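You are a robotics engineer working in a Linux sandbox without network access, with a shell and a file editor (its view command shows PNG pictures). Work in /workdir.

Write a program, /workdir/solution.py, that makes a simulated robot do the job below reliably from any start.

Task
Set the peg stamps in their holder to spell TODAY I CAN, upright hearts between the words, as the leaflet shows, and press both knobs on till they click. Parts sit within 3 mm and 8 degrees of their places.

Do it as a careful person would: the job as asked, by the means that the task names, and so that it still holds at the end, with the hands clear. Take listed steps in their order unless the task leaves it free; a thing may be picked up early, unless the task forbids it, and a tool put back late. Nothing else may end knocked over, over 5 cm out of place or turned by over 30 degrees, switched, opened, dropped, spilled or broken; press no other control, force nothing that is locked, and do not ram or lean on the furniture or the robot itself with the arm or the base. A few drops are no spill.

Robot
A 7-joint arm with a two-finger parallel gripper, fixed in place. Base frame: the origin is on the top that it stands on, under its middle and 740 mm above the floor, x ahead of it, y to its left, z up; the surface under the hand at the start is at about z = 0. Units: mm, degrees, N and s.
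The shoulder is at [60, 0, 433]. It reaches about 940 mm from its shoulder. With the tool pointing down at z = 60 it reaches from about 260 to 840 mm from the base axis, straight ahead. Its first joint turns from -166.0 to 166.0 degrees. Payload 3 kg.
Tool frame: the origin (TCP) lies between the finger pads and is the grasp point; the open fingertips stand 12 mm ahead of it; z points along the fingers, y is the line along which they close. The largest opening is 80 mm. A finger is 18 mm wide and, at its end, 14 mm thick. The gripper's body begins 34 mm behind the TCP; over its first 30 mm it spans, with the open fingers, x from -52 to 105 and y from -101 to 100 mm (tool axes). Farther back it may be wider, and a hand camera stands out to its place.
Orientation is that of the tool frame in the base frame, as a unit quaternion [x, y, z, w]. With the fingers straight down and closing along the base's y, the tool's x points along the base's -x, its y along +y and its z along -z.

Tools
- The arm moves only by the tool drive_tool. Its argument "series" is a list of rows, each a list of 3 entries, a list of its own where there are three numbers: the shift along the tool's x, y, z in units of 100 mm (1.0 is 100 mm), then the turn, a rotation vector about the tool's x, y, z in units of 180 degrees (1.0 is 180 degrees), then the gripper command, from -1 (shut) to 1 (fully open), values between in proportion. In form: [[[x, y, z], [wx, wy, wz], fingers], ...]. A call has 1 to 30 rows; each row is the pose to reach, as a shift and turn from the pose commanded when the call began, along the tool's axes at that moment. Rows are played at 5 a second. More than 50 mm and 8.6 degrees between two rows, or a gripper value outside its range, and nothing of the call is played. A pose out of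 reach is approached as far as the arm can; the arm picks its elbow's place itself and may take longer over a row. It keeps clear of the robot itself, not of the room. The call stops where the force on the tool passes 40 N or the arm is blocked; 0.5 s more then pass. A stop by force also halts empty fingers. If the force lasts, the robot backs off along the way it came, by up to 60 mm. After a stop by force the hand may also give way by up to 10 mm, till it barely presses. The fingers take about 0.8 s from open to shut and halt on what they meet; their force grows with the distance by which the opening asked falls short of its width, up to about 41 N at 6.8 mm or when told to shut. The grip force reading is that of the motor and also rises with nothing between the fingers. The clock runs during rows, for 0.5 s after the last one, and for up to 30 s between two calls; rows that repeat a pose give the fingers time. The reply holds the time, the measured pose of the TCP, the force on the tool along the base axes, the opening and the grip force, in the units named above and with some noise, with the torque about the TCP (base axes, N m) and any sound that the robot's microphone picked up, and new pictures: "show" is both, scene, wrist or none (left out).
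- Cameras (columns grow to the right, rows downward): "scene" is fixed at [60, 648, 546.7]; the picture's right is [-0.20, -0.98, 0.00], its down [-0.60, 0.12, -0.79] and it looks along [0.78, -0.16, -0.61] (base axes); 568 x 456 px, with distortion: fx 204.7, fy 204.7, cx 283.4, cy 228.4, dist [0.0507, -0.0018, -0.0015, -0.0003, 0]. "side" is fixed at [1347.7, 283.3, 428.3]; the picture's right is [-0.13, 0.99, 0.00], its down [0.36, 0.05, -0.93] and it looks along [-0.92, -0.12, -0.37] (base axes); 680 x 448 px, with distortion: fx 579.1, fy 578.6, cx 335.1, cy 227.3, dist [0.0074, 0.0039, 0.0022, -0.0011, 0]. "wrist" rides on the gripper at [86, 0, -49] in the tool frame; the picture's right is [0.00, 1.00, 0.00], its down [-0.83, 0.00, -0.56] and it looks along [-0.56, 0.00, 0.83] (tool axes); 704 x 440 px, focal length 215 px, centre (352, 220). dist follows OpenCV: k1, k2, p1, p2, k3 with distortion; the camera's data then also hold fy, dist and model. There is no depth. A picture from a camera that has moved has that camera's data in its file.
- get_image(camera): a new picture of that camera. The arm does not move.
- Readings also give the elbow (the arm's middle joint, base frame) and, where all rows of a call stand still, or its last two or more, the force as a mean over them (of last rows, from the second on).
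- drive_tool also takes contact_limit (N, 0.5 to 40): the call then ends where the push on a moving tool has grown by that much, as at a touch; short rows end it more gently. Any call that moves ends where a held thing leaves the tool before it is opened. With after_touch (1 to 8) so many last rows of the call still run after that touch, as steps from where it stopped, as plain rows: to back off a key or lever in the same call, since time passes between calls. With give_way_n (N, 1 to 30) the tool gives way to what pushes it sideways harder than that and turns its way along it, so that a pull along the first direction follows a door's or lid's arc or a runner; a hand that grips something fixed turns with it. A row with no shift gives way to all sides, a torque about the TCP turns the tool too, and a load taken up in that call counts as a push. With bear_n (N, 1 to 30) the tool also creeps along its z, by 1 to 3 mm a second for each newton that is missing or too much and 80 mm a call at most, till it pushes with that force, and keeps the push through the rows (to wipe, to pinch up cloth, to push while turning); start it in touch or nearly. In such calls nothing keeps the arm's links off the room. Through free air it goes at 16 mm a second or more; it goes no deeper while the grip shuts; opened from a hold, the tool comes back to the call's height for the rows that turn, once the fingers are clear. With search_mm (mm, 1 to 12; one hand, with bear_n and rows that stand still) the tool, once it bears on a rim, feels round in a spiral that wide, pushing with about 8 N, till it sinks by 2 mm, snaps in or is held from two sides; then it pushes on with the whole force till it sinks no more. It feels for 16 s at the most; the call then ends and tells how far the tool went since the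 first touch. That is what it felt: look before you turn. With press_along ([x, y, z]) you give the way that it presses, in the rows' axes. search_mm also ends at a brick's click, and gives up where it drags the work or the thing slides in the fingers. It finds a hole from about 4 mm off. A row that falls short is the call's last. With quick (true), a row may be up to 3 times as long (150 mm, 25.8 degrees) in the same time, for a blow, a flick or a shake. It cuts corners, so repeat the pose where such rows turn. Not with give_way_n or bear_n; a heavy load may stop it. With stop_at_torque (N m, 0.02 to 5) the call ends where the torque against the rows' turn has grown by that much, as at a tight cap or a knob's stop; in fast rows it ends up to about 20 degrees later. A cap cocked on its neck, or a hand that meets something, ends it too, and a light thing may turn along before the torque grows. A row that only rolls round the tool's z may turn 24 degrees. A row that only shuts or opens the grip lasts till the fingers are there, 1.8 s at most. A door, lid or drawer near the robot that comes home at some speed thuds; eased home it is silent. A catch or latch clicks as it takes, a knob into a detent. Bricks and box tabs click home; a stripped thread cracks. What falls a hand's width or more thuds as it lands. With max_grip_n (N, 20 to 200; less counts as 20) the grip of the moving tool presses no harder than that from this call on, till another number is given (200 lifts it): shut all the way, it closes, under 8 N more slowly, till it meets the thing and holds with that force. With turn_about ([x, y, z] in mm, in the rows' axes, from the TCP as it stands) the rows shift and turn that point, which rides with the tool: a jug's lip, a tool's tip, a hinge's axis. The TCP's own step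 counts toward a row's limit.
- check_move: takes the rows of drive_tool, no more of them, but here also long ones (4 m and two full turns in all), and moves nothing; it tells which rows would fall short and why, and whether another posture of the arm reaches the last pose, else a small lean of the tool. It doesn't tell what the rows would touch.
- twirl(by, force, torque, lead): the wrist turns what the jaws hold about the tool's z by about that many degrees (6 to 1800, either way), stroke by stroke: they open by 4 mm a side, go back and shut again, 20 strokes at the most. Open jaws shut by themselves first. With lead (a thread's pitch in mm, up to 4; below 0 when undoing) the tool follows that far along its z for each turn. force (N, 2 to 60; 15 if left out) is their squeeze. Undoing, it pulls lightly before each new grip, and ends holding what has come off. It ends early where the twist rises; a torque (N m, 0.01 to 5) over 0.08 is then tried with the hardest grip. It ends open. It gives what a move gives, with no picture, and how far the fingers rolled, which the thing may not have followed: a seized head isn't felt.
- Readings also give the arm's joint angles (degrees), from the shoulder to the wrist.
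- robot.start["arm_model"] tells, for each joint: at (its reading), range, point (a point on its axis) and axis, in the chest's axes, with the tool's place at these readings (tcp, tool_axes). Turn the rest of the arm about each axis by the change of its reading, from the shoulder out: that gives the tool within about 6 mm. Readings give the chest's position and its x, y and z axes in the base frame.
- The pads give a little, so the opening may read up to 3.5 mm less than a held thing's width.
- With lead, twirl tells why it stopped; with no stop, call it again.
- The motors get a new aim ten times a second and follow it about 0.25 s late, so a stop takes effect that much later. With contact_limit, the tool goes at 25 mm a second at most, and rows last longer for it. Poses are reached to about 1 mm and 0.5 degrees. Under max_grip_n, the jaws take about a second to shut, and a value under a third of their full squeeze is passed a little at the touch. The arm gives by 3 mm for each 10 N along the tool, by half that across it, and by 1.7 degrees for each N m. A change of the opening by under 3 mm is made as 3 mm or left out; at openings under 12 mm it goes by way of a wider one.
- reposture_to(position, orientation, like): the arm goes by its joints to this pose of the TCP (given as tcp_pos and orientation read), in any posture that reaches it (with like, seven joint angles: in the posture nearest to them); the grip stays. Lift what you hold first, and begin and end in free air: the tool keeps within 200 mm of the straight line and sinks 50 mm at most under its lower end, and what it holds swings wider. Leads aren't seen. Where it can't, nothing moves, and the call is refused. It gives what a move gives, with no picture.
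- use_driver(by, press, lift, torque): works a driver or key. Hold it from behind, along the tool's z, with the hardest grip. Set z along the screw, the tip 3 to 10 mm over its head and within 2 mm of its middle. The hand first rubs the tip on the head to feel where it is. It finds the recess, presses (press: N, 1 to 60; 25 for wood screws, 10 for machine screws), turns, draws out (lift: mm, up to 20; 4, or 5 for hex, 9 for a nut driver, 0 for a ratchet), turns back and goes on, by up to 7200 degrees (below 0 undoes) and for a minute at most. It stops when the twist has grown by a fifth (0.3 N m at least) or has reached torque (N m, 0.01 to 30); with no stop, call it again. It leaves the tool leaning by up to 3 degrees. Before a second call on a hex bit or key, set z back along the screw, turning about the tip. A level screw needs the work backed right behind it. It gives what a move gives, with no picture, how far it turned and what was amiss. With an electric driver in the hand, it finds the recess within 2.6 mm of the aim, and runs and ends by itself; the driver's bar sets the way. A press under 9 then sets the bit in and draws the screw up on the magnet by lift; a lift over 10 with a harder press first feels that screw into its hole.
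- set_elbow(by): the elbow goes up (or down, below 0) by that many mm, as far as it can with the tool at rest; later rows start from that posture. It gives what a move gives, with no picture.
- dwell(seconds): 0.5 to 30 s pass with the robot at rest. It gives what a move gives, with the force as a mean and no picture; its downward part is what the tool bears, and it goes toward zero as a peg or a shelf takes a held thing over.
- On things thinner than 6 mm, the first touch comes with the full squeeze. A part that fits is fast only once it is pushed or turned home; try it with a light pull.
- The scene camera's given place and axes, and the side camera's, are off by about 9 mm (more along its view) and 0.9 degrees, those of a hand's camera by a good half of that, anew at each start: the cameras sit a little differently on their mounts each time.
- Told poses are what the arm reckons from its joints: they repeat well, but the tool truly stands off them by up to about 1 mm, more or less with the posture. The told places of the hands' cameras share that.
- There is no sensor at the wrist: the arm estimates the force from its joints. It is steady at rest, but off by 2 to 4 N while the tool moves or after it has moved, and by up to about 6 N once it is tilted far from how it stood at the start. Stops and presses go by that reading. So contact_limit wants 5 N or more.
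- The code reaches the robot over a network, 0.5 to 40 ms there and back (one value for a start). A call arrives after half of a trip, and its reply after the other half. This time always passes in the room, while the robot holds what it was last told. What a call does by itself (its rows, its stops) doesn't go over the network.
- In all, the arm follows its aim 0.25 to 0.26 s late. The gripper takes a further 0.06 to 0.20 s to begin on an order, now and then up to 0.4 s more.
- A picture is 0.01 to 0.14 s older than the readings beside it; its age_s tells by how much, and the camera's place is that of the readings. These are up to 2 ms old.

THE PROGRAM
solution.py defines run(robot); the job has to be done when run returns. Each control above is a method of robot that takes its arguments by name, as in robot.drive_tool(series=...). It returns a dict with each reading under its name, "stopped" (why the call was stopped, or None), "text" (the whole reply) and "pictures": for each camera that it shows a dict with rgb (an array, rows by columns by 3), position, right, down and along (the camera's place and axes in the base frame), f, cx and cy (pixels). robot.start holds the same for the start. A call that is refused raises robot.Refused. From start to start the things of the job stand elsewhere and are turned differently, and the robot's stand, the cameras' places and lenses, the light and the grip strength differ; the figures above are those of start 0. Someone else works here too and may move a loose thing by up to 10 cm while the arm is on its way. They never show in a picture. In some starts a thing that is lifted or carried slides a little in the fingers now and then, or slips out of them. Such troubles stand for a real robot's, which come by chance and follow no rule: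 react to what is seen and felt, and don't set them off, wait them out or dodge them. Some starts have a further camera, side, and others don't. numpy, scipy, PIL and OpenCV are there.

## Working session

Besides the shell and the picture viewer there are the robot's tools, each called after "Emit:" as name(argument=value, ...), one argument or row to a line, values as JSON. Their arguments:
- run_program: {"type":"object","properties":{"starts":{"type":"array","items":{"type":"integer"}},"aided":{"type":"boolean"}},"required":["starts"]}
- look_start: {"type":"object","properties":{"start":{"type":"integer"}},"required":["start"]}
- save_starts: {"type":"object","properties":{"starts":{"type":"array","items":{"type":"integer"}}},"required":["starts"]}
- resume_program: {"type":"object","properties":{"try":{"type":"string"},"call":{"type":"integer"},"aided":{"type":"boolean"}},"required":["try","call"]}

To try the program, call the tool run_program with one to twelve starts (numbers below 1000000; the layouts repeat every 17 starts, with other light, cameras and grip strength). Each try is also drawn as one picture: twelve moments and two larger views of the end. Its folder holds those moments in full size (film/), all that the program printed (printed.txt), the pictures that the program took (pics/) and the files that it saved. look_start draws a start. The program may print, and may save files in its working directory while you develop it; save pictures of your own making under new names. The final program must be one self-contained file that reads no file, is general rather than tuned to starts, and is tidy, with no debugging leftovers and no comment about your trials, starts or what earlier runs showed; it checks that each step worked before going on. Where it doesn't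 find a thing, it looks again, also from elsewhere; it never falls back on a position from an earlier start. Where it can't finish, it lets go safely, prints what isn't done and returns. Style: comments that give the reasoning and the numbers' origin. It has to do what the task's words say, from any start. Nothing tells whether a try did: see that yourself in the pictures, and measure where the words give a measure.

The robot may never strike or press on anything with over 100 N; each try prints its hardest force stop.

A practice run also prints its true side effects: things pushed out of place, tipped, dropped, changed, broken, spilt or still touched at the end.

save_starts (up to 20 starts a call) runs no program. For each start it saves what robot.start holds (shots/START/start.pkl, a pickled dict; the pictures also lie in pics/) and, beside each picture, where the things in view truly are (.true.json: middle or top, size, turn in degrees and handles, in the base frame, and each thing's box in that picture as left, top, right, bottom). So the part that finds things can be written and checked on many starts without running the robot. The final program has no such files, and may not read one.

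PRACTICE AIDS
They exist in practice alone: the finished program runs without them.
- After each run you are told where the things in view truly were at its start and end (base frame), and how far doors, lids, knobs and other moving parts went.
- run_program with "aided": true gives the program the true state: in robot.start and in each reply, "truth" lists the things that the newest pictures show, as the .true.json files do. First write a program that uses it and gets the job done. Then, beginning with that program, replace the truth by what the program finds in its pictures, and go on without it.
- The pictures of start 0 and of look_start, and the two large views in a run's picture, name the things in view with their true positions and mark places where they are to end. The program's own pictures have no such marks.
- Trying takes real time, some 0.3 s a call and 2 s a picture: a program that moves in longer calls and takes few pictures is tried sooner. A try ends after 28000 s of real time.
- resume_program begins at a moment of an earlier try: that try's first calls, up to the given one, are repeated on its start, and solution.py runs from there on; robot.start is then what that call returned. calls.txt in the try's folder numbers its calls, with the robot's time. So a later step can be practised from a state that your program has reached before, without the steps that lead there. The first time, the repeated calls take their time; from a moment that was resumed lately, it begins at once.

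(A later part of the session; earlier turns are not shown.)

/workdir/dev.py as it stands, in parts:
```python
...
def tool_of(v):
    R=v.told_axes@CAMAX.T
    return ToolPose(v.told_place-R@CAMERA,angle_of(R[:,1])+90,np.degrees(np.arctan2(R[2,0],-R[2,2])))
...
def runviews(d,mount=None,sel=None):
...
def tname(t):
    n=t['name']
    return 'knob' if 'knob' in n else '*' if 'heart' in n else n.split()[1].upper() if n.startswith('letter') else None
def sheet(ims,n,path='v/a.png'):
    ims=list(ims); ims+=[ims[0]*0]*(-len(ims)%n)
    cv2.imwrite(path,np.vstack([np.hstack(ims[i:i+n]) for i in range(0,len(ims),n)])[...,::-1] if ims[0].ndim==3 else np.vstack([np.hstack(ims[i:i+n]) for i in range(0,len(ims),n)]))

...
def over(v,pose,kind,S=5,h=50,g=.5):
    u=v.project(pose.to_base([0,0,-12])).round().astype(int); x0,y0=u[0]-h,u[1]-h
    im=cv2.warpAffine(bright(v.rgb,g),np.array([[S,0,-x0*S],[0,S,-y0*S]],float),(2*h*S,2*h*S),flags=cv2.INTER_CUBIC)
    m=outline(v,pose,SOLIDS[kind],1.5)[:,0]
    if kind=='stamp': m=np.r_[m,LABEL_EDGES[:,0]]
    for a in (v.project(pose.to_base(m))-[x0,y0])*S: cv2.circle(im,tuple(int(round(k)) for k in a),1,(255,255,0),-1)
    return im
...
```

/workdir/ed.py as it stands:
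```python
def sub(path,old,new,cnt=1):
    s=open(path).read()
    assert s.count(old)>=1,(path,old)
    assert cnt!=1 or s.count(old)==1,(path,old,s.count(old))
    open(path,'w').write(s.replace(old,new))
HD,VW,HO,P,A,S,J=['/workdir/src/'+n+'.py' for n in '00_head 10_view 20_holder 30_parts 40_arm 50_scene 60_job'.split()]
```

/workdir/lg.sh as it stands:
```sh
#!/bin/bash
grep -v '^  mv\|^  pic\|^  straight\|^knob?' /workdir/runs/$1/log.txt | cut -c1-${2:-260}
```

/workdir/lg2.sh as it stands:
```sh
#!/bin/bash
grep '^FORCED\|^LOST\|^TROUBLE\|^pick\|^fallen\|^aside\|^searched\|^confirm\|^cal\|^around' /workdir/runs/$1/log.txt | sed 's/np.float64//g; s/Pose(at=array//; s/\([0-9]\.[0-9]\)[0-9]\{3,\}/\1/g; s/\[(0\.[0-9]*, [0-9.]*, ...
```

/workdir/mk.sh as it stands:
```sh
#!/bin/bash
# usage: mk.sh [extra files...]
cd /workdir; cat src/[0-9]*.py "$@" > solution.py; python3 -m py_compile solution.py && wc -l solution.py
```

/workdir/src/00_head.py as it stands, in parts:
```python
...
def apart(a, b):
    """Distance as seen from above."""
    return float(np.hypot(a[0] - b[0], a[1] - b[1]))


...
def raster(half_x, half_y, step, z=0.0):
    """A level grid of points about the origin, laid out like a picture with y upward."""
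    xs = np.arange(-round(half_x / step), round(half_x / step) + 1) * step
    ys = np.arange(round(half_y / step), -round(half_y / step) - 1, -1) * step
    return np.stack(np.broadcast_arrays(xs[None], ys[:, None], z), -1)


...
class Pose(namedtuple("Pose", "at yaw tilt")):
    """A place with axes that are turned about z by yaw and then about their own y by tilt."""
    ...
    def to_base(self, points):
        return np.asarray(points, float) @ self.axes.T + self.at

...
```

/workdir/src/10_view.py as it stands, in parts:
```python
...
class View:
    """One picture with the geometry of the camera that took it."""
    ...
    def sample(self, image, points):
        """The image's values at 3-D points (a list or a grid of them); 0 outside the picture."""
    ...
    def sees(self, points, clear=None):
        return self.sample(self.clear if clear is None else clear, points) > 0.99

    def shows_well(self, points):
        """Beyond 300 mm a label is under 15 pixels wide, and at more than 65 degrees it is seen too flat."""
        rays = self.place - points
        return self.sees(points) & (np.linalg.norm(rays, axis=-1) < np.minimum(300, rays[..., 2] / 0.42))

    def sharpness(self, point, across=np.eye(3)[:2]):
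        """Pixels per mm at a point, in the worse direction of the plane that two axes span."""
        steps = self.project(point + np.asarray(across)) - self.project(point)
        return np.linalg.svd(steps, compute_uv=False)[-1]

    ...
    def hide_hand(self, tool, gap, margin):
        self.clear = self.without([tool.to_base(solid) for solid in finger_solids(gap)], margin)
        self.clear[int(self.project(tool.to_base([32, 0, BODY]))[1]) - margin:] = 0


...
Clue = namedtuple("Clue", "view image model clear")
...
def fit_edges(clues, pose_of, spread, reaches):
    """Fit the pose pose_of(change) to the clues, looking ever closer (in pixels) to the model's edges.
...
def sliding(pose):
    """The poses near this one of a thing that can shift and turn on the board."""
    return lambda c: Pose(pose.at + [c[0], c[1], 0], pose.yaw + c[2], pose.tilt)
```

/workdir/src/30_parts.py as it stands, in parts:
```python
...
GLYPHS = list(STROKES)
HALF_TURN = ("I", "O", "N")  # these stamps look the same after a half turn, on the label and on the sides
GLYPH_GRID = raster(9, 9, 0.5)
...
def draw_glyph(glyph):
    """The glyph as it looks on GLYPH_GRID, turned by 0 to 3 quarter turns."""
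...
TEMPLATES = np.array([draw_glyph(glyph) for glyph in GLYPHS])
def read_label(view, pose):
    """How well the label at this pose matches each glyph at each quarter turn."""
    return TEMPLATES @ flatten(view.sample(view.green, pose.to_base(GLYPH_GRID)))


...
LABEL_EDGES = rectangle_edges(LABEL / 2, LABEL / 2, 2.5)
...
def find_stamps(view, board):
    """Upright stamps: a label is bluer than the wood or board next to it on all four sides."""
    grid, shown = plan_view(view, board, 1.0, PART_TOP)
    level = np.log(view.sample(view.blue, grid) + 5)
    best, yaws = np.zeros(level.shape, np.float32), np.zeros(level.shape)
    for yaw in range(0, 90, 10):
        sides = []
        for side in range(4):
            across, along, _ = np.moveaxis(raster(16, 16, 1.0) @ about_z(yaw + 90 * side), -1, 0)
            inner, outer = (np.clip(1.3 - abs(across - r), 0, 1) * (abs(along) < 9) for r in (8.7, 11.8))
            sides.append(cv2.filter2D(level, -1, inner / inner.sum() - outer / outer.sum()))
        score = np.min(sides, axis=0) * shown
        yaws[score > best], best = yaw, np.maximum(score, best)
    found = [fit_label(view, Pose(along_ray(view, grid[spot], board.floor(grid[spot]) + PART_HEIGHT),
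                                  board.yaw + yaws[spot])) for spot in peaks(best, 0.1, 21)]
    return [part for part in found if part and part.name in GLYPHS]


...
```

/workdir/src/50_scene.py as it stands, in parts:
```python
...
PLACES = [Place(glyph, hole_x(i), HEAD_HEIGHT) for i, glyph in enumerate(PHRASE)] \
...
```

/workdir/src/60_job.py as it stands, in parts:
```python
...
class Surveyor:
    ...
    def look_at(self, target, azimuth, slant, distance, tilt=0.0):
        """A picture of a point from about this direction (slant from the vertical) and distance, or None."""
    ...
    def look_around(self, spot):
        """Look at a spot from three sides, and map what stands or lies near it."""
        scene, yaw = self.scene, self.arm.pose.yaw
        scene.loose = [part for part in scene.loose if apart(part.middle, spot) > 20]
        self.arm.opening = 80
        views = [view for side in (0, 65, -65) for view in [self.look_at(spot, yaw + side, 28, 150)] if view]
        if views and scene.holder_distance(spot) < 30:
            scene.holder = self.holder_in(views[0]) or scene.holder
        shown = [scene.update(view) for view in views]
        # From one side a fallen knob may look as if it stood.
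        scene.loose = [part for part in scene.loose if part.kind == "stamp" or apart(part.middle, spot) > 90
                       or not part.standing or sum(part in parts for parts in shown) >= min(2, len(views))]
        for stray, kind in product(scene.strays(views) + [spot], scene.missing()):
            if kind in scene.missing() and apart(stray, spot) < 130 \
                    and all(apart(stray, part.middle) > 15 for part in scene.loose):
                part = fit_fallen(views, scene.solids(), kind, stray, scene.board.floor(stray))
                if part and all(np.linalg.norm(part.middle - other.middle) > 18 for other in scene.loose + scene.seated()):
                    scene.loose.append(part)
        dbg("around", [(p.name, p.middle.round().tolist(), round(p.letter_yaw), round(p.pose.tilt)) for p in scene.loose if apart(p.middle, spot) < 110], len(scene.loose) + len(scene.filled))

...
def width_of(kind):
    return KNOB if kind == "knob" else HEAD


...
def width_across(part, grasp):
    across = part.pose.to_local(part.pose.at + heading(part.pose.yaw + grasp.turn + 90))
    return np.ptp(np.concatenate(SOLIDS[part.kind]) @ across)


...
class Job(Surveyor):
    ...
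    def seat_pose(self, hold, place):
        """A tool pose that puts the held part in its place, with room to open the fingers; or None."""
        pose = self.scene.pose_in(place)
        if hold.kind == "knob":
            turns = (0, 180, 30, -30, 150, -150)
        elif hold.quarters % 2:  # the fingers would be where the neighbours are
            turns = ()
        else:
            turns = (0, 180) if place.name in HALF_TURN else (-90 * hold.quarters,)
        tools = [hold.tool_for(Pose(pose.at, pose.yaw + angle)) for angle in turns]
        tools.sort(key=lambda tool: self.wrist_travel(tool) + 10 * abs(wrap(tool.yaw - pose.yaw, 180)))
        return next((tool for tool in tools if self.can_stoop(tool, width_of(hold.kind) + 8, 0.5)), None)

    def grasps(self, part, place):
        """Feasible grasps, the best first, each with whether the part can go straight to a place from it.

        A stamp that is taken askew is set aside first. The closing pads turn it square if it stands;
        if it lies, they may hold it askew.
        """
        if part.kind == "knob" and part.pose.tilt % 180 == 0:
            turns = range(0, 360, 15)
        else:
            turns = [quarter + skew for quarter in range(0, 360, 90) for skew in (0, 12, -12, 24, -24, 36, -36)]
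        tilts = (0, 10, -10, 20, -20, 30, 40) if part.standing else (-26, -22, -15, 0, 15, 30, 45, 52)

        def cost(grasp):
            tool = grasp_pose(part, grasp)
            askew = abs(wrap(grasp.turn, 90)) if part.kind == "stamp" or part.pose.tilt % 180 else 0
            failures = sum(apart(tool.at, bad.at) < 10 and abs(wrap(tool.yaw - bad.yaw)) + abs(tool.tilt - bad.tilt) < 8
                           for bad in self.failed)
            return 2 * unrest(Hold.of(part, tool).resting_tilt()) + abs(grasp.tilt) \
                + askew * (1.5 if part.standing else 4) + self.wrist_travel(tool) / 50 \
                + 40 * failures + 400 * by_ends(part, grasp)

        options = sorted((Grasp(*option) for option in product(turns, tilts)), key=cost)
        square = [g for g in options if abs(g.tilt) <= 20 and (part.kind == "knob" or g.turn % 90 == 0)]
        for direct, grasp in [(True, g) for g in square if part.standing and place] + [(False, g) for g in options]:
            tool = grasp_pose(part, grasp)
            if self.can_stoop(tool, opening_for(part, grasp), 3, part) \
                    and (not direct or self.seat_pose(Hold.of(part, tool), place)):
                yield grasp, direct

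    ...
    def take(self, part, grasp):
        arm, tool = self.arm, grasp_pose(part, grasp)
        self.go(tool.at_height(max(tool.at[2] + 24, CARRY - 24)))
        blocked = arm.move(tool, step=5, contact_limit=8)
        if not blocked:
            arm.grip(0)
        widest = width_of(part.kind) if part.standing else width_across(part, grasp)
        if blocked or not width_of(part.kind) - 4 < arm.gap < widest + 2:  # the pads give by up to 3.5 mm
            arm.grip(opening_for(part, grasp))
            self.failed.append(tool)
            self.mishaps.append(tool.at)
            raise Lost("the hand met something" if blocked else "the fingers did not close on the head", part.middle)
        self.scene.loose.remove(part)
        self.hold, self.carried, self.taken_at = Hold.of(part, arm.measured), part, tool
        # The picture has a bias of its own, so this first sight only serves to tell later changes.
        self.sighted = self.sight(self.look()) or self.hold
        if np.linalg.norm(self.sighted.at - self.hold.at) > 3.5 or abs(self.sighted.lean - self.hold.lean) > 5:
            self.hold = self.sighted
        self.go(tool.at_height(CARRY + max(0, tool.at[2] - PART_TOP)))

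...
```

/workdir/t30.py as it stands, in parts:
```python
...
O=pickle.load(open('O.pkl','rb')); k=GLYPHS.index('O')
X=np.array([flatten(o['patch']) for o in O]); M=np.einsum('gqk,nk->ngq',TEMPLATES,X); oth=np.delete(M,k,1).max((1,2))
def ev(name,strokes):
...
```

Emit:
run_program(
  starts=[3,8,11,12,14,15],
  aided=true,
)

```text
start 3: the program ran to its end; ended at 623 s after 465 calls; force stops 0; side effects: none; picture: runs/014_start3/film.png
truly, at the start (base frame, mm): stamp holder middle [426.0, 334.0, 19.0], turned 46.0 degrees; letter t stamp middle [624.0, 475.0, 22.0], turned -173.0 degrees; letter o stamp middle [241.0, 166.0, 22.0], turned 50.0 degrees; letter d stamp middle [384.0, 112.0, 22.0], turned -121.0 degrees; letter a stamp middle [739.0, 477.0, 22.0], turned 40.0 degrees; letter y stamp middle [342.0, 68.0, 22.0], turned 46.0 degrees; heart stamp middle [243.0, 67.0, 22.0], turned -134.0 degrees; letter i stamp middle [689.0, 525.0, 22.0], turned 51.0 degrees; heart stamp middle [634.0, 369.0, 22.0], turned 46.0 degrees; letter c stamp middle [267.0, 116.0, 22.0], turned -22.0 degrees; letter a stamp middle [186.0, 104.0, 22.0], turned -127.0 degrees; letter n stamp middle [590.0, 524.0, 22.0], turned 42.0 degrees; holder knob middle [474.0, 204.0, 22.0], turned 46.0 degrees; holder knob middle [567.0, 304.0, 22.0], turned -176.0 degrees; letter b stamp middle [293.0, 18.0, 22.0], turned 46.0 degrees; stamping board middle [451.0, 310.0, 3.0], turned 46.0 degrees
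truly, at the end (base frame, mm): stamp holder middle [426.0, 335.0, 19.0], turned 46.0 degrees; letter t stamp middle [339.0, 245.0, 23.0], turned 46.0 degrees; letter o stamp middle [357.0, 263.0, 23.0], turned 46.0 degrees; letter d stamp middle [374.0, 281.0, 23.0], turned 46.0 degrees; letter a stamp middle [392.0, 299.0, 23.0], turned 46.0 degrees; letter y stamp middle [409.0, 317.0, 23.0], turned 46.0 degrees; heart stamp middle [461.0, 371.0, 23.0], turned 46.0 degrees; letter i stamp middle [444.0, 353.0, 23.0], turned 46.0 degrees; heart stamp middle [427.0, 335.0, 23.0], turned 47.0 degrees; letter c stamp middle [479.0, 388.0, 23.0], turned 46.0 degrees; letter a stamp middle [495.0, 406.0, 23.0], turned 46.0 degrees; letter n stamp middle [514.0, 424.0, 23.0], turned 46.0 degrees; holder knob middle [313.0, 218.0, 38.0], turned 123.0 degrees; holder knob middle [539.0, 451.0, 38.0], turned 177.0 degrees; stamping board middle [451.0, 310.0, 3.0], turned 46.0 degrees; letter b stamp middle [293.0, 18.0, 22.0], turned 46.0 degrees
Looking again: the part has slipped out of the fingers.
Looking again: the fingers did not close on the head.
Looking again: the fingers did not close on the head.
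Looking again: the fingers did not close on the head.
Looking again: the fingers did not close on the head.
Looking again: the fingers did not close on the head.
Looking again: the stamp is not seen in its place.
Looking again: the stamp is not seen in its place.
Done: the holder reads TODAY I CAN and both knobs have clicked.

start 8: the program ran to its end; ended at 475 s after 357 calls; force stops 0; side effects: none; picture: runs/014_start8/film.png
truly, at the start (base frame, mm): stamp holder middle [523.0, 224.0, 19.0], turned 176.0 degrees; letter t stamp middle [277.0, 296.0, 22.0], turned 176.0 degrees; letter o stamp middle [771.0, 191.0, 22.0], turned 180.0 degrees; letter d stamp middle [701.0, 337.0, 22.0], turned -94.0 degrees; letter a stamp middle [195.0, 381.0, 22.0], turned 116.0 degrees; letter y stamp middle [781.0, 331.0, 22.0], turned 176.0 degrees; heart stamp middle [851.0, 275.0, 22.0], turned 63.0 degrees; letter i stamp middle [207.0, 301.0, 22.0], turned -179.0 degrees; heart stamp middle [362.0, 361.0, 22.0], turned 176.0 degrees; letter c stamp middle [763.0, 274.0, 22.0], turned -127.0 degrees; letter a stamp middle [841.0, 186.0, 22.0], turned 179.0 degrees; letter n stamp middle [272.0, 227.0, 22.0], turned 172.0 degrees; holder knob middle [591.0, 344.0, 22.0], turned 176.0 degrees; holder knob middle [472.0, 353.0, 22.0], turned 176.0 degrees; letter e stamp middle [282.0, 366.0, 22.0], turned -177.0 degrees; letter r stamp middle [202.0, 232.0, 22.0], turned 176.0 degrees
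truly, at the end (base frame, mm): stamp holder middle [522.0, 220.0, 19.0], turned 176.0 degrees; letter t stamp middle [646.0, 210.0, 23.0], turned 176.0 degrees; letter o stamp middle [621.0, 213.0, 23.0], turned 176.0 degrees; letter d stamp middle [596.0, 214.0, 23.0], turned 176.0 degrees; letter a stamp middle [423.0, 228.0, 23.0], turned 176.0 degrees; letter y stamp middle [546.0, 218.0, 23.0], turned 175.0 degrees; heart stamp middle [472.0, 224.0, 23.0], turned 176.0 degrees; letter i stamp middle [497.0, 221.0, 23.0], turned 175.0 degrees; heart stamp middle [522.0, 220.0, 23.0], turned 176.0 degrees; letter c stamp middle [447.0, 225.0, 23.0], turned 175.0 degrees; letter a stamp middle [571.0, 216.0, 23.0], turned 176.0 degrees; letter n stamp middle [398.0, 229.0, 23.0], turned 176.0 degrees; holder knob middle [684.0, 208.0, 38.0], turned 177.0 degrees; holder knob middle [360.0, 232.0, 38.0], turned 162.0 degrees; letter r stamp middle [202.0, 232.0, 22.0], turned 176.0 degrees; letter e stamp middle [282.0, 366.0, 22.0], turned -177.0 degrees
Looking again: the O is not where it was.
Looking again: the stamp is not seen in its place.
Done: the holder reads TODAY I CAN and both knobs have clicked.

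start 11: the program ran to its end; ended at 411 s after 326 calls; force stops 0; side effects: none; picture: runs/014_start11/film.png
truly, at the start (base frame, mm): stamp holder middle [547.0, 133.0, 19.0], turned 180.0 degrees; letter t stamp middle [297.0, 189.0, 22.0], turned 180.0 degrees; letter o stamp middle [797.0, 117.0, 22.0], turned -176.0 degrees; letter d stamp middle [717.0, 258.0, 22.0], turned -90.0 degrees; letter a stamp middle [227.0, 259.0, 22.0], turned 174.0 degrees; letter y stamp middle [797.0, 257.0, 22.0], turned 180.0 degrees; heart stamp middle [867.0, 187.0, 22.0], turned 0.0 degrees; letter i stamp middle [246.0, 202.0, 22.0], turned -136.0 degrees; heart stamp middle [377.0, 259.0, 22.0], turned 180.0 degrees; letter c stamp middle [797.0, 187.0, 22.0], turned 90.0 degrees; letter a stamp middle [884.0, 125.0, 22.0], turned -85.0 degrees; letter n stamp middle [297.0, 119.0, 22.0], turned 176.0 degrees; holder knob middle [574.0, 246.0, 22.0], turned -169.0 degrees; holder knob middle [487.0, 258.0, 22.0], turned 180.0 degrees; prompt stamp leaflet middle [525.0, -198.0, 133.0], turned 177.0 degrees; stamping board middle [547.0, 168.0, 3.0], turned 180.0 degrees
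truly, at the end (base frame, mm): stamp holder middle [547.0, 133.0, 19.0], turned 180.0 degrees; letter t stamp middle [672.0, 133.0, 23.0], turned 179.0 degrees; letter o stamp middle [647.0, 133.0, 23.0], turned -180.0 degrees; letter d stamp middle [621.0, 132.0, 23.0], turned 180.0 degrees; letter a stamp middle [447.0, 134.0, 23.0], turned 180.0 degrees; letter y stamp middle [571.0, 133.0, 23.0], turned 180.0 degrees; heart stamp middle [497.0, 133.0, 23.0], turned -180.0 degrees; letter i stamp middle [522.0, 133.0, 23.0], turned -180.0 degrees; heart stamp middle [547.0, 133.0, 23.0], turned 180.0 degrees; letter c stamp middle [472.0, 133.0, 23.0], turned 180.0 degrees; letter a stamp middle [596.0, 133.0, 23.0], turned -180.0 degrees; letter n stamp middle [421.0, 133.0, 23.0], turned 180.0 degrees; holder knob middle [709.0, 133.0, 38.0], turned -177.0 degrees; holder knob middle [385.0, 133.0, 38.0], turned 166.0 degrees; letter r stamp middle [227.0, 119.0, 22.0], turned 180.0 degrees; letter e stamp middle [297.0, 259.0, 22.0], turned -173.0 degrees
Done: the holder reads TODAY I CAN and both knobs have clicked.

start 12: the program ran to its end; ended at 476 s after 357 calls; force stops 0; side effects: none; picture: runs/014_start12/film.png
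truly, at the start (base frame, mm): stamp holder middle [507.0, -219.0, 19.0], turned 134.0 degrees; letter t stamp middle [371.0, -1.0, 22.0], turned 134.0 degrees; letter o stamp middle [671.0, -408.0, 22.0], turned 138.0 degrees; letter d stamp middle [718.0, -267.0, 22.0], turned 42.0 degrees; letter a stamp middle [373.0, 98.0, 22.0], turned 128.0 degrees; letter y stamp middle [766.0, -326.0, 22.0], turned -53.0 degrees; heart stamp middle [770.0, -409.0, 22.0], turned -46.0 degrees; letter i stamp middle [323.0, 49.0, 22.0], turned 139.0 degrees; heart stamp middle [477.0, -10.0, 22.0], turned 134.0 degrees; letter c stamp middle [718.0, -372.0, 22.0], turned -97.0 degrees; letter a stamp middle [720.0, -458.0, 22.0], turned 137.0 degrees; letter n stamp middle [321.0, -50.0, 22.0], turned 130.0 degrees; holder knob middle [638.0, -174.0, 22.0], turned 134.0 degrees; holder knob middle [565.0, -104.0, 22.0], turned 160.0 degrees; stamping board middle [532.0, -194.0, 3.0], turned 134.0 degrees; letter e stamp middle [422.0, 48.0, 22.0], turned 141.0 degrees
truly, at the end (base frame, mm): stamp holder middle [506.0, -219.0, 19.0], turned 134.0 degrees; letter t stamp middle [592.0, -308.0, 23.0], turned 134.0 degrees; letter o stamp middle [575.0, -291.0, 23.0], turned 134.0 degrees; letter d stamp middle [559.0, -273.0, 23.0], turned 134.0 degrees; letter a stamp middle [436.0, -147.0, 23.0], turned 134.0 degrees; letter y stamp middle [523.0, -237.0, 23.0], turned 134.0 degrees; heart stamp middle [471.0, -183.0, 23.0], turned 134.0 degrees; letter i stamp middle [488.0, -200.0, 23.0], turned 134.0 degrees; heart stamp middle [505.0, -218.0, 23.0], turned 134.0 degrees; letter c stamp middle [454.0, -165.0, 23.0], turned 134.0 degrees; letter a stamp middle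 [541.0, -255.0, 23.0], turned 135.0 degrees; letter n stamp middle [419.0, -129.0, 23.0], turned 134.0 degrees; holder knob middle [619.0, -335.0, 38.0], turned 129.0 degrees; holder knob middle [393.0, -102.0, 38.0], turned 143.0 degrees; letter r stamp middle [273.0, 0.0, 22.0], turned 134.0 degrees; letter e stamp middle [422.0, 48.0, 22.0], turned 141.0 degrees
Done: the holder reads TODAY I CAN and both knobs have clicked.

start 14: the program ran to its end; ended at 402 s after 320 calls; force stops 0; side effects: none; picture: runs/014_start14/film.png
truly, at the start (base frame, mm): stamp holder middle [483.0, -265.0, 19.0], turned 135.0 degrees; letter t stamp middle [344.0, -50.0, 22.0], turned 135.0 degrees; letter o stamp middle [650.0, -451.0, 22.0], turned 139.0 degrees; letter d stamp middle [691.0, -295.0, 22.0], turned -135.0 degrees; letter a stamp middle [343.0, 49.0, 22.0], turned 129.0 degrees; letter y stamp middle [738.0, -365.0, 22.0], turned 51.0 degrees; heart stamp middle [744.0, -467.0, 22.0], turned 178.0 degrees; letter i stamp middle [300.0, -13.0, 22.0], turned 41.0 degrees; heart stamp middle [436.0, -46.0, 22.0], turned 141.0 degrees; letter c stamp middle [699.0, -402.0, 22.0], turned 45.0 degrees; letter a stamp middle [699.0, -501.0, 22.0], turned 138.0 degrees; letter n stamp middle [294.0, -99.0, 22.0], turned 131.0 degrees; holder knob middle [592.0, -220.0, 22.0], turned 80.0 degrees; holder knob middle [528.0, -134.0, 22.0], turned 135.0 degrees; stamping board middle [507.0, -240.0, 3.0], turned 135.0 degrees; letter e stamp middle [393.0, 0.0, 22.0], turned 142.0 degrees
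truly, at the end (base frame, mm): stamp holder middle [483.0, -265.0, 19.0], turned 135.0 degrees; letter t stamp middle [571.0, -353.0, 23.0], turned 135.0 degrees; letter o stamp middle [554.0, -335.0, 23.0], turned 135.0 degrees; letter d stamp middle [536.0, -317.0, 23.0], turned 135.0 degrees; letter a stamp middle [411.0, -194.0, 23.0], turned 135.0 degrees; letter y stamp middle [500.0, -282.0, 23.0], turned 135.0 degrees; heart stamp middle [447.0, -229.0, 23.0], turned 136.0 degrees; letter i stamp middle [465.0, -247.0, 23.0], turned -45.0 degrees; heart stamp middle [482.0, -265.0, 23.0], turned 135.0 degrees; letter c stamp middle [430.0, -212.0, 23.0], turned 135.0 degrees; letter a stamp middle [518.0, -300.0, 23.0], turned 135.0 degrees; letter n stamp middle [394.0, -177.0, 23.0], turned 135.0 degrees; holder knob middle [598.0, -379.0, 38.0], turned 77.0 degrees; holder knob middle [368.0, -151.0, 38.0], turned 120.0 degrees; letter e stamp middle [393.0, 0.0, 22.0], turned 142.0 degrees; letter r stamp middle [245.0, -50.0, 22.0], turned 135.0 degrees
Done: the holder reads TODAY I CAN and both knobs have clicked.

start 15: the program ran to its end; ended at 575 s after 416 calls; force stops 0; side effects: none; picture: runs/014_start15/film.png
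truly, at the start (base frame, mm): stamp holder middle [404.0, -260.0, 19.0], turned 0.0 degrees; letter t stamp middle [654.0, -314.0, 22.0], turned 0.0 degrees; letter o stamp middle [134.0, -244.0, 22.0], turned -141.0 degrees; letter d stamp middle [234.0, -385.0, 22.0], turned 90.0 degrees; letter a stamp middle [741.0, -365.0, 22.0], turned 126.0 degrees; letter y stamp middle [152.0, -368.0, 22.0], turned 116.0 degrees; heart stamp middle [84.0, -315.0, 22.0], turned -180.0 degrees; letter i stamp middle [724.0, -314.0, 22.0], turned 5.0 degrees; heart stamp middle [574.0, -385.0, 22.0], turned 0.0 degrees; letter c stamp middle [144.0, -297.0, 22.0], turned 24.0 degrees; letter a stamp middle [84.0, -245.0, 22.0], turned 3.0 degrees; letter n stamp middle [654.0, -244.0, 22.0], turned -4.0 degrees; holder knob middle [331.0, -369.0, 22.0], turned -18.0 degrees; holder knob middle [464.0, -385.0, 22.0], turned 0.0 degrees; letter b stamp middle [84.0, -385.0, 22.0], turned 0.0 degrees
truly, at the end (base frame, mm): stamp holder middle [404.0, -260.0, 19.0], turned 0.0 degrees; letter t stamp middle [279.0, -260.0, 23.0], turned 0.0 degrees; letter o stamp middle [304.0, -259.0, 23.0], turned 0.0 degrees; letter d stamp middle [329.0, -260.0, 23.0], turned 0.0 degrees; letter a stamp middle [504.0, -260.0, 23.0], turned 0.0 degrees; letter y stamp middle [379.0, -260.0, 23.0], turned 0.0 degrees; heart stamp middle [454.0, -260.0, 23.0], turned 0.0 degrees; letter i stamp middle [429.0, -260.0, 23.0], turned 0.0 degrees; heart stamp middle [404.0, -260.0, 23.0], turned 0.0 degrees; letter c stamp middle [479.0, -260.0, 23.0], turned 0.0 degrees; letter a stamp middle [354.0, -260.0, 23.0], turned 0.0 degrees; letter n stamp middle [529.0, -259.0, 23.0], turned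 0.0 degrees; holder knob middle [242.0, -260.0, 38.0], turned 62.0 degrees; holder knob middle [566.0, -259.0, 38.0], turned -11.0 degrees; letter b stamp middle [84.0, -385.0, 22.0], turned 0.0 degrees; stamping board middle [404.0, -295.0, 3.0], turned 0.0 degrees
Looking again: the stamp is not seen in its place.
Looking again: the stamp is not seen in its place.
Looking again: the stamp is not seen in its place.
Looking again: the stamp is not seen in its place.
Looking again: the stamp is not seen in its place.
Done: the holder reads TODAY I CAN and both knobs have clicked.
```

```bash
cd /workdir; ./lg2.sh 014_start3 230 | head -60; echo; ./lg.sh 014_start15 200 | grep -B4 LOST | head -60
```

```text
cal [-1.27 -1.7  -2.26  0.73  0.19  0.24] ([426.5 , 334.29,  22.  ]), yaw=45.8, tilt=0.0) [1.   0.99 1.   1.   0.98 1.  ]
around [('*', [635.0, 369.0, 22.0], 46, 0), ('I', [689.0, 526.0, 22.0], 51, 0), ('E', [691.0, 426.0, 22.0], 53, 0), ('N', [590.0, 524.0, 22.0], 42, 0), ('R', [638.0, 574.0, 22.0], 46, 0), ('T', [622.0, 420.0, 22.0], 177, 0)] 16
pick T ([622.24, 420.12,  37.  ]), yaw=86.6, tilt=0.0) Grasp(turn=270, tilt=0) True
pick O ([241.22, 165.76,  37.  ]), yaw=49.7, tilt=0.0) Grasp(turn=180, tilt=10) True
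pick D ([384.72, 111.8 ,  37.  ]), yaw=58.3, tilt=0.0) Grasp(turn=180, tilt=0) True
LOST the part has slipped out of the fingers
around [('knob', [475.0, 205.0, 22.0], 0, 0), ('Y', [342.0, 68.0, 22.0], 46, 0), ('D', [385.0, 137.0, 22.0], 264, 0)] 16
pick D ([384.63, 136.52,  37.  ]), yaw=84.3, tilt=0.0) Grasp(turn=180, tilt=0) True
pick A ([185.86, 103.75,  37.  ]), yaw=52.6, tilt=0.0) Grasp(turn=144, tilt=30) False
LOST the fingers did not close on the head
around [('C', [268.0, 116.0, 22.0], 337, 0), ('*', [243.0, 66.0, 22.0], 226, 0), ('A', [185.0, 103.0, 22.0], 232, 0)] 16
pick A ([185.42, 103.18,  37.  ]), yaw=52.3, tilt=0.0) Grasp(turn=126, tilt=30) False
LOST the fingers did not close on the head
around [('C', [268.0, 116.0, 22.0], 337, 0), ('*', [243.0, 66.0, 22.0], 226, 0), ('A', [185.0, 102.0, 22.0], 233, 0)] 16
pick A ([185.35, 102.39,  37.  ]), yaw=53.2, tilt=0.0) Grasp(turn=126, tilt=30) False
LOST the fingers did not close on the head
around [('C', [268.0, 116.0, 22.0], 338, 0), ('*', [243.0, 66.0, 22.0], 226, 0), ('A', [186.0, 102.0, 22.0], 234, 0)] 16
pick A ([185.58, 102.06,  37.  ]), yaw=53.5, tilt=0.0) Grasp(turn=144, tilt=30) False
pick A ([185.59, 101.84,  37.  ]), yaw=53.5, tilt=0.0) Grasp(turn=126, tilt=30) False
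LOST the fingers did not close on the head
around [('C', [268.0, 116.0, 22.0], 338, 0), ('*', [243.0, 66.0, 22.0], 226, 0), ('A', [185.0, 102.0, 22.0], 234, 0)] 16
pick A ([185.3 , 101.52,  37.  ]), yaw=53.8, tilt=0.0) Grasp(turn=126, tilt=30) False
LOST the fingers did not close on the head
around [('C', [268.0, 116.0, 22.0], 338, 0), ('*', [243.0, 66.0, 22.0], 226, 0)] 15
pick A ([739.5 , 476.54,  37.  ]), yaw=130.4, tilt=0.0) Grasp(turn=90, tilt=-20) True
pick Y ([342.25,  67.92,  37.  ]), yaw=46.0, tilt=0.0) Grasp(turn=180, tilt=0) True
pick * ([634.64, 369.04,  37.  ]), yaw=46.0, tilt=0.0) Grasp(turn=180, tilt=0) True
pick I ([688.89, 525.56,  37.  ]), yaw=50.5, tilt=0.0) Grasp(turn=180, tilt=-20) True
LOST the stamp is not seen in its place
fallen? stamp [444.25 352.52  17.5 ] [..] [0.05, 0.36, 0.0, 0.3, 0.0, 0.65, 0.48, 0.28] ([427.  , 334.87,  41.75]), yaw=48.2, tilt=2.8)
around [] 15
pick * ([242.92,  66.45,  37.  ]), yaw=45.8, tilt=0.0) Grasp(turn=180, tilt=20) True
pick C ([267.7 , 116.16,  37.  ]), yaw=68.1, tilt=0.0) Grasp(turn=270, tilt=-10) True
pick A ([185.4 , 101.04,  37.  ]), yaw=54.3, tilt=0.0) Grasp(turn=114, tilt=40) False
aside Tool([401.54, 140.23,  37.53]), yaw=187.4, tilt=40.0) 0.1 0.1
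pick A ([399.14, 139.91,  37.  ]), yaw=97.4, tilt=0.0) Grasp(turn=0, tilt=0) True
pick N ([590.23, 523.78,  37.  ]), yaw=41.8, tilt=0.0) Grasp(turn=180, tilt=0) True
LOST the stamp is not seen in its place
around [] 16
pick knob ([474.75, 204.24,  37.  ]), yaw=-0.5, tilt=0.0) Grasp(turn=150, tilt=0) True
pick knob ([567.47, 303.61,  37.  ]), yaw=-4.7, tilt=0.0) Grasp(turn=225, tilt=0) True
searched 1.1 [-0.78  0.66  1.1 ]

holder Pose(at=array([ 404.58, -260.19,   22.  ]), yaw=0.02647072339791174, tilt=0.0) 0.99
seat Place(name='T', x=-125.0, z=16.0) short -0.4 [ 0.26  0.05 -0.4 ]
holder Pose(at=array([ 402.57, -259.78,   22.  ]), yaw=0.028892834123248893, tilt=0.0) 0.84
seated None
LOST the stamp is not seen in its place
--
holder Pose(at=array([ 404.08, -259.86,   22.  ]), yaw=0.09674042763352098, tilt=0.0) 0.87
seat Place(name='O', x=-100.0, z=16.0) short 0.4 [0.05 0.63 0.4 ]
holder Pose(at=array([ 404.56, -259.76,   22.  ]), yaw=0.03205214182100173, tilt=0.0) 0.91
seated None
LOST the stamp is not seen in its place
--
holder Pose(at=array([ 404.62, -259.46,   22.  ]), yaw=0.07059458385649986, tilt=0.0) 0.95
seat Place(name='D', x=-75.0, z=16.0) short 0.2 [0.02 0.05 0.2 ]
holder Pose(at=array([ 404.56, -259.5 ,   22.  ]), yaw=0.027275479730802424, tilt=0.0) 0.83
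seated None
LOST the stamp is not seen in its place
--
holder Pose(at=array([ 403.77, -259.79,   22.  ]), yaw=0.02850944987849725, tilt=0.0) 0.94
seat Place(name='C', x=75.0, z=16.0) short 0.1 [-0.3  -0.44  0.1 ]
holder Pose(at=array([ 403.64, -259.63,   22.  ]), yaw=0.030612123070586552, tilt=0.0) 0.84
seated None
LOST the stamp is not seen in its place
--
holder Pose(at=array([ 403.65, -260.02,   22.  ]), yaw=0.044776806940303525, tilt=0.0) 0.93
seat Place(name='N', x=125.0, z=16.0) short 0.2 [0.68 0.33 0.2 ]
holder Pose(at=array([ 403.81, -259.81,   22.  ]), yaw=0.04089508878162932, tilt=0.0) 0.89
seated None
LOST the stamp is not seen in its place
```

```bash
cd /workdir; grep -n 'pic\|^LOST\|^around' runs/014_start3/log.txt | cut -c1-60 | sed -n '40,75p' | tr '\n' ';'; echo; grep 'pic\|^LOST' runs/014_start15/log.txt | grep -B1 LOST | tr '\n' ';'; grep 'pic\|^LOST' runs/014_start3/log.txt | grep -B1 'not seen' | tr '\n' ';'
```

```text
189:  pic 32;192:pick A Pose(at=array([185.86, 103.75,  37.  ]), yaw=52.6;198:  pic 33;203:LOST the fingers did not close on the head;206:  pic 34;208:  pic 35;209:around [('C', [268.0, 116.0, 22.0], 337, 0), ('*', [243.;210:pick A Pose(at=array([185.42, 103.18,  37.  ]), yaw=52.3;212:  pic 36;217:LOST the fingers did not close on the head;220:  pic 37;222:  pic 38;224:around [('C', [268.0, 116.0, 22.0], 337, 0), ('*', [243.;225:pick A Pose(at=array([185.35, 102.39,  37.  ]), yaw=53.2;227:  pic 39;232:LOST the fingers did not close on the head;235:  pic 40;236:around [('C', [268.0, 116.0, 22.0], 338, 0), ('*', [243.;237:pick A Pose(at=array([185.58, 102.06,  37.  ]), yaw=53.5;239:  pic 41;240:pick A Pose(at=array([185.59, 101.84,  37.  ]), yaw=53.5;242:  pic 42;247:LOST the fingers did not close on the head;250:  pic 43;251:around [('C',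 [268.0, 116.0, 22.0], 338, 0), ('*', [243.;252:pick A Pose(at=array([185.3 , 101.52,  37.  ]), yaw=53.8;254:  pic 44;259:LOST the fingers did not close on the head;261:around [('C', [268.0, 116.0, 22.0], 338, 0), ('*', [243.;262:pick A Pose(at=array([739.5 , 476.54,  37.  ]), yaw=130.;265:  pic 45;269:  pic 46;274:  pic 47;283:  pic 48;286:pick Y Pose(at=array([342.25,  67.92,  37.  ]), yaw=46.0;289:  pic 49;
  pic 19;LOST the stamp is not seen in its place;--;  pic 26;LOST the stamp is not seen in its place;--;  pic 33;LOST the stamp is not seen in its place;--;  pic 63;LOST the stamp is not seen in its place;--;  pic 74;LOST the stamp is not seen in its place;  pic 60;LOST the stamp is not seen in its place;--;  pic 82;LOST the stamp is not seen in its place;
```

```bash
cd /workdir; sed -n 252,262p runs/014_start3/log.txt | cut -c1-200; cat > t31.py <<'E'
from dev import *
ims=[]
for d,i in [('014_start15',k) for k in (19,26,33,63,74)]+[('014_start3',60),('014_start3',82)]:
    v=runviews(d,sel=[i])[i]; r=v.rec; H=Pose(*r['holder']); tool=tool_of(v)
    v.hide_hand(tool,r['gap'],2)
    pl=min(PLACES,key=lambda p:apart(H.to_base([p.x,0,0]),tool.at)); pose=Pose(H.to_base([pl.x,0,pl.z]),H.yaw)
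    p2,share=fit_edges([Clue(v, v.blue, LABEL_EDGES, v.clear)], sliding(pose), [3, 3, 10], (3, 2, 1.5))
    m=read_label(v,p2); m0=read_label(v,pose)
    print(d,pl,p2.at-pose.at,round(p2.yaw-pose.yaw,1),round(share,2),m.max().round(2),GLYPHS[m.max(1).argmax()],m0.max().round(2),v.sees(p2.to_base(raster(10,10,10))).all(),tool)
    ims.append(over(v,p2,'stamp',S=3,h=55))
sheet(ims,4)
E
python3 t31.py
```

```text
pick A Pose(at=array([185.3 , 101.52,  37.  ]), yaw=53.84972057179239, tilt=0.0) Grasp(turn=126, tilt=30) False
  mv t288 [187.3 101.5  80. ] -180.2 30.0 err [-0.3  0.3 -0.1] F [-0.3, 0.2, -0.4] gap 43.8 0.1 q [-3, 25, 23, 173, 4, 12, 16]   
  pic 44
  mv t290 [187.3 101.4  61.4] -180.1 30.0 err [0.2 0.3 0.2] F [-0.4, 0.2, -0.9] gap 43.8 0.0 q [1, 30, 19, 171, 3, 9, 17]   
  mv t291 [187.3 101.4  37.4] -180.1 30.0 err [ 0.1 -0.2 -0.1] F [-1.2, 1.3, -0.9] gap 43.8 0.0 q [4, 37, 16, 168, 3, 5, 16] {'contact_limit': 8}  
  mv t293 [187.3 101.4  37.4] -180.1 30.0 err [ 0.1 -0.2 -0.1] F [-1.1, 1.3, -0.8] gap 31.0 36.2 q [4, 37, 16, 168, 3, 5, 16]   
  mv t294 [187.3 101.4  37.4] -180.1 30.0 err [ 0.1 -0.2 -0.2] F [-1.0, 1.1, -0.7] gap 43.8 0.1 q [4, 37, 16, 168, 3, 5, 16]   
LOST the fingers did not close on the head
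  mv t295 [187.3 101.4  80. ] -180.1 30.0 err [-0.  -0.2  0.1] F [-0.3, -0.2, -1.9] gap 43.8 0.1 q [-3, 25, 23, 173, 4, 12, 17]   
around [('C', [268.0, 116.0, 22.0], 338, 0), ('*', [243.0, 66.0, 22.0], 226, 0)] 15
pick A Pose(at=array([739.5 , 476.54,  37.  ]), yaw=130.43991566851093, tilt=0.0) Grasp(turn=90, tilt=-20) True
014_start15 Place(name='T', x=-125.0, z=16.0) [-0.01  0.12  0.  ] 0.3 0.89 0.51 T 0.49 True ToolPose(at=array([ 279.39, -259.74,   79.4 ]), yaw=180.11445655282057, tilt=0.1287020461648254)
014_start15 Place(name='O', x=-100.0, z=16.0) [0.08 0.77 0.  ] 0.4 0.78 0.59 C 0.54 True ToolPose(at=array([ 304.58, -259.83,   79.54]), yaw=180.19380832238733, tilt=-0.09337736711144563)
014_start15 Place(name='D', x=-75.0, z=16.0) [-0.29  0.42  0.  ] 1.6 0.86 0.6 C 0.55 True ToolPose(at=array([ 329.5 , -259.12,   78.96]), yaw=180.14294855126758, tilt=-0.10646518158734883)
014_start15 Place(name='C', x=75.0, z=16.0) [-1.08 -0.16  0.  ] -1.3 0.75 0.85 C 0.96 True ToolPose(at=array([ 477.85, -259.57,   79.21]), yaw=180.12261910632725, tilt=-10.082629466756435)
014_start15 Place(name='N', x=125.0, z=16.0) [0.04 0.38 0.  ] -0.8 0.83 0.51 N 0.49 True ToolPose(at=array([ 527.34, -259.74,   79.24]), yaw=180.06607205331414, tilt=0.30513144653668484)
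014_start3 Place(name='I', x=25.0, z=16.0) [-0.57 -0.24  0.  ] -0.0 0.69 0.97 I 0.9 True ToolPose(at=array([443.37, 352.53,  79.26]), yaw=225.93500230094716, tilt=-20.29118157421804)
014_start3 Place(name='N', x=125.0, z=16.0) [-1.1 -1.5  0. ] 0.2 0.75 0.45 * 0.94 True ToolPose(at=array([514.18, 424.56,  79.52]), yaw=225.89941051702664, tilt=-0.34969069336572645)
```

View /workdir/v/a.png

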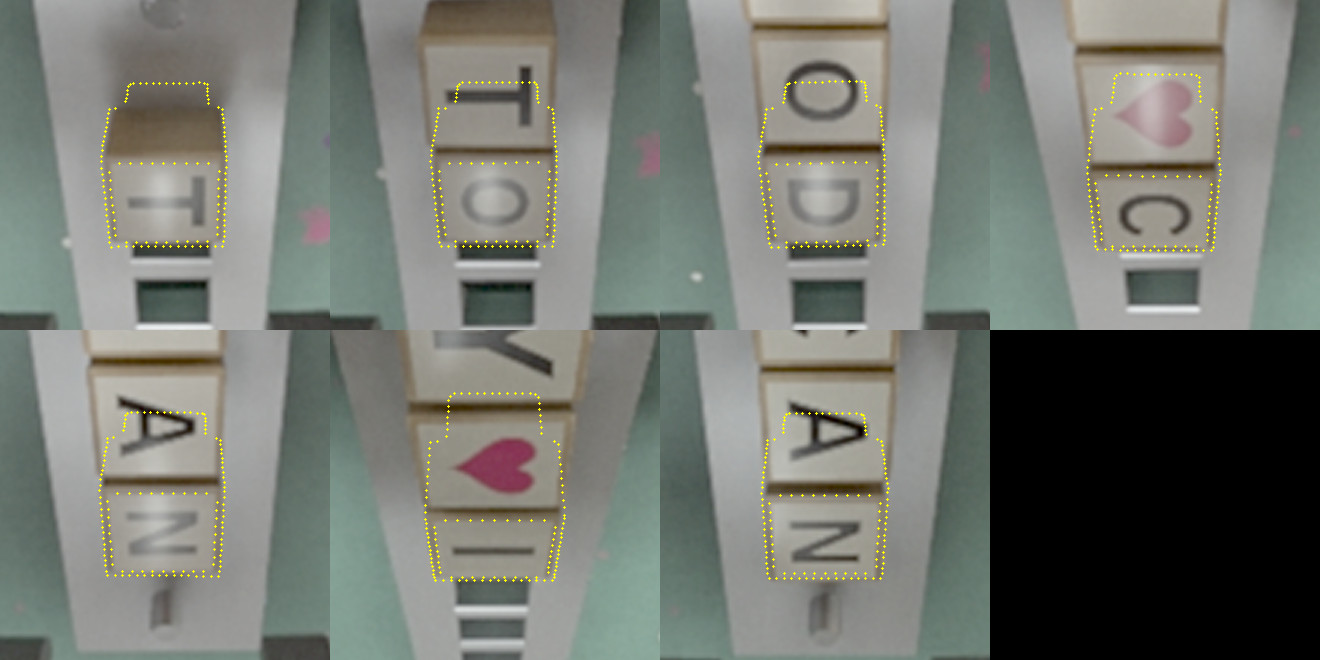

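```bash
cd /workdir; cat > t33.py <<'E'
from dev import *
out=[]
for d in sorted(os.listdir('runs')):
    if d[:3] not in ('010','011','012','014'): continue
    F=sorted(glob.glob(f'runs/{d}/v*.pkl'))
    if not F: continue
    last=pickle.load(open(F[-1],'rb'))
    for i,f in enumerate(F[:90]):
        r=pickle.load(open(f,'rb'))
        if i<9 or not r['truth'] or r['hold']: continue
        v=View(r['pic'],last['mount'],last['gains']); v.hide_hand(tool_of(v),r['gap'],2)
        for t in r['truth']:
            if tname(t) in GLYPHS and t['tilt']<4:
                c=np.array(t['centre']); pose=Pose(c+[0,0,15.2],t['yaw'])
                if pose.at[2]>42 or not v.shows_well(pose.at) or not v.sees(pose.to_base(raster(10,10,10))).all(): continue
                p2,share=fit_edges([Clue(v, v.blue, LABEL_EDGES, v.clear)], sliding(pose), [3, 3, 10], (3, 2, 1.5))
                out.append(dict(d=d,i=i,n=tname(t),share=share,off=apart(p2.at,pose.at),sh=v.sharpness(pose.at),patch=v.sample(v.green,p2.to_base(GLYPH_GRID)),seated=t['centre'][2]>22.5))
pickle.dump(out,open('L.pkl','wb')); print(len(out))
E
time python3 t33.py
cat > t34.py <<'E'
from dev import *
L=[o for o in pickle.load(open('L.pkl','rb')) if o['off']<1.6]
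flat0=flatten
def ev(name,f):
    global flatten
    flatten=f
    T=np.array([draw_glyph(g) for g in GLYPHS]); X=np.array([f(o['patch']) for o in L]); M=np.einsum('gqk,nk->ngq',T,X)
    right=[];wrong=[]
    for o,m in zip(L,M):
        k=GLYPHS.index(o['n']); q=[0,2] if o['n'] in HALF_TURN else [0]
        right.append(m[k,q].max()); m=m.copy(); m[k,q]=-1; wrong.append(m.max())
    right,wrong=np.array(right),np.array(wrong); best=np.maximum(right,wrong); bad=wrong>right
    print(name,'n',len(L),'right',np.percentile(right,[.5,1,2,5,25,50]).round(2).tolist(),'misread',bad.sum(),'at',np.sort(best[bad])[::-1][:8].round(2).tolist(),[L[j]['n'] for j in np.argsort(-best*bad)[:8]],'margin',np.percentile(right-wrong,[1,5,50]).round(3).tolist())
ev('plane',flat0)
for s in (3,4,5,7,10):
    def f(p,s=s):
        p=p.astype(np.float32); return flat0(p-cv2.GaussianBlur(p,(0,0),s,borderType=cv2.BORDER_REFLECT))
    ev(s,f)
for s in (9,11,13):
    def f(p,s=s):
        p=p.astype(np.float32); return flat0(p-cv2.morphologyEx(p,cv2.MORPH_CLOSE,cv2.getStructuringElement(cv2.MORPH_ELLIPSE,(s,s))))
    ev(('bh',s),f)
E
python3 t34.py
```

```text
3715
plane n 3409 right [0.37, 0.46, 0.6, 0.79, 0.94, 0.96] misread 51 at [0.93, 0.93, 0.93, 0.93, 0.93, 0.93, 0.93, 0.93] ['T', 'T', 'T', 'T', 'T', 'T', 'T', 'T'] margin [-0.019, 0.037, 0.178]
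3 n 3409 right [0.23, 0.32, 0.47, 0.63, 0.73, 0.77] misread 49 at [0.79, 0.79, 0.79, 0.79, 0.79, 0.78, 0.78, 0.75] ['T', 'T', 'T', 'T', 'T', 'T', 'T', 'O'] margin [-0.02, 0.044, 0.205]
4 n 3409 right [0.27, 0.37, 0.51, 0.68, 0.8, 0.83] misread 47 at [0.83, 0.83, 0.83, 0.83, 0.83, 0.83, 0.82, 0.78] ['T', 'T', 'T', 'T', 'T', 'T', 'T', 'T'] margin [-0.02, 0.045, 0.209]
5 n 3409 right [0.3, 0.41, 0.55, 0.72, 0.84, 0.87] misread 47 at [0.86, 0.86, 0.86, 0.86, 0.86, 0.86, 0.86, 0.86] ['T', 'T', 'T', 'T', 'T', 'T', 'T', 'T'] margin [-0.021, 0.044, 0.209]
7 n 3409 right [0.35, 0.46, 0.58, 0.75, 0.89, 0.92] misread 45 at [0.91, 0.91, 0.91, 0.91, 0.91, 0.9, 0.9, 0.9] ['T', 'T', 'T', 'T', 'T', 'T', 'T', 'T'] margin [-0.024, 0.041, 0.206]
10 n 3409 right [0.36, 0.48, 0.59, 0.78, 0.92, 0.95] misread 48 at [0.93, 0.93, 0.93, 0.93, 0.93, 0.93, 0.93, 0.93] ['T', 'T', 'T', 'T', 'T', 'T', 'T', 'T'] margin [-0.023, 0.039, 0.194]
('bh', 9) n 3409 right [0.15, 0.19, 0.21, 0.27, 0.84, 0.92] misread 579 at [0.94, 0.94, 0.94, 0.94, 0.94, 0.93, 0.93, 0.93] ['T', 'T', 'T', 'T', 'T', 'T', 'T', 'T'] margin [-0.214, -0.169, 0.129]
('bh', 11) n 3409 right [0.2, 0.24, 0.28, 0.38, 0.87, 0.94] misread 549 at [0.95, 0.95, 0.95, 0.95, 0.95, 0.95, 0.95, 0.95] ['T', 'T', 'T', 'T', 'T', 'T', 'T', 'T'] margin [-0.18, -0.102, 0.125]
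('bh', 13) n 3409 right [0.24, 0.35, 0.42, 0.54, 0.88, 0.95] misread 174 at [0.95, 0.95, 0.95, 0.95, 0.95, 0.95, 0.95, 0.95] ['T', 'T', 'T', 'T', 'T', 'T', 'T', 'T'] margin [-0.086, -0.0, 0.126]
real	0m52.505s
user	0m50.067s
sys	0m1.208s
```

```bash
cd /workdir; cat > t35.py <<'E'
from dev import *
L=[o for o in pickle.load(open('L.pkl','rb')) if o['off']<1.6]
X=np.array([flatten(o['patch']) for o in L]); M=np.einsum('gqk,nk->ngq',TEMPLATES,X); ims=[]
for o,m in zip(L,M):
    k=GLYPHS.index(o['n']); q=[0,2] if o['n'] in HALF_TURN else [0]
    r=m[k,q].max()
    if m.max()>r and m.max()>.65 and o['share']>.7:
        g,qq=np.unravel_index(m.argmax(),m.shape); print(o['d'],o['i'],o['n'],round(o['sh'],2),round(o['share'],2),GLYPHS[g],qq,m.max().round(2),r.round(2),o['seated'])
E
python3 t35.py
```

```text
011_start3 12 T 0.74 0.94 I 2 0.93 0.92 False
011_start3 16 T 0.74 1.0 I 2 0.93 0.93 False
011_start3 20 T 0.74 0.94 I 2 0.93 0.91 False
011_start3 24 T 0.74 0.94 I 2 0.93 0.91 False
011_start3 28 T 0.74 0.94 I 2 0.93 0.91 False
011_start3 32 T 0.74 0.94 I 2 0.93 0.92 False
011_start3 36 T 0.74 0.94 I 2 0.93 0.91 False
012_start10 14 T 1.29 0.97 I 2 0.8 0.77 False
012_start4 12 T 1.78 1.0 I 2 0.9 0.85 False
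012_start4 57 R 1.99 0.72 B 2 0.74 0.67 False
012_start4 69 T 0.61 0.89 I 2 0.86 0.84 True
012_start7 68 T 0.62 0.75 I 2 0.71 0.7 True
012_start8 53 T 0.61 0.86 I 2 0.87 0.83 True
014_start3 10 T 0.74 0.94 I 2 0.93 0.92 False
014_start8 24 O 1.3 0.97 C 2 0.75 0.6 True
```

```bash
cd /workdir; python3 - <<'E'
from ed import *
sub(J,'''        widest = width_of(part.kind) if part.standing else width_across(part, grasp)
        if blocked or not width_of(part.kind) - 4 < arm.gap < widest + 2:  # the pads give by up to 3.5 mm
''','''        if blocked or not width_of(part.kind) - 4 < arm.gap < width_across(part, grasp) + 2:  # the pads give by 3.5 mm
''')
sub(J,'''        A stamp that is taken askew is set aside first. The closing pads turn it square if it stands;
        if it lies, they may hold it askew.
''','''        A stamp that is taken askew is set aside first, since the closing pads may or may not turn it square.
''')
sub(J,'''        views = [view for side in (0, 65, -65) for view in [self.look_at(spot, yaw + side, 28, 150)] if view]
''','''        looks = (self.look_at(spot, yaw + side, 28, 150) for side in (0, 65, -65, -130, 180, 130))
        views = list(islice(filter(None, looks), 3))
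''')
sub(J,'''            turns = (0, 180) if place.name in HALF_TURN else (-90 * hold.quarters,)
''','''            turns = (-90 * hold.quarters,)
''')
sub(P,'''    for yaw in range(0, 90, 10):
        sides = []
''','''    for yaw in range(-90, 0, 10):  # so a stamp that is the same both ways up gets turned the shorter way
        sides = []
''')
E
./mk.sh dbg.py drop.py
```

```text
1866 solution.py
```

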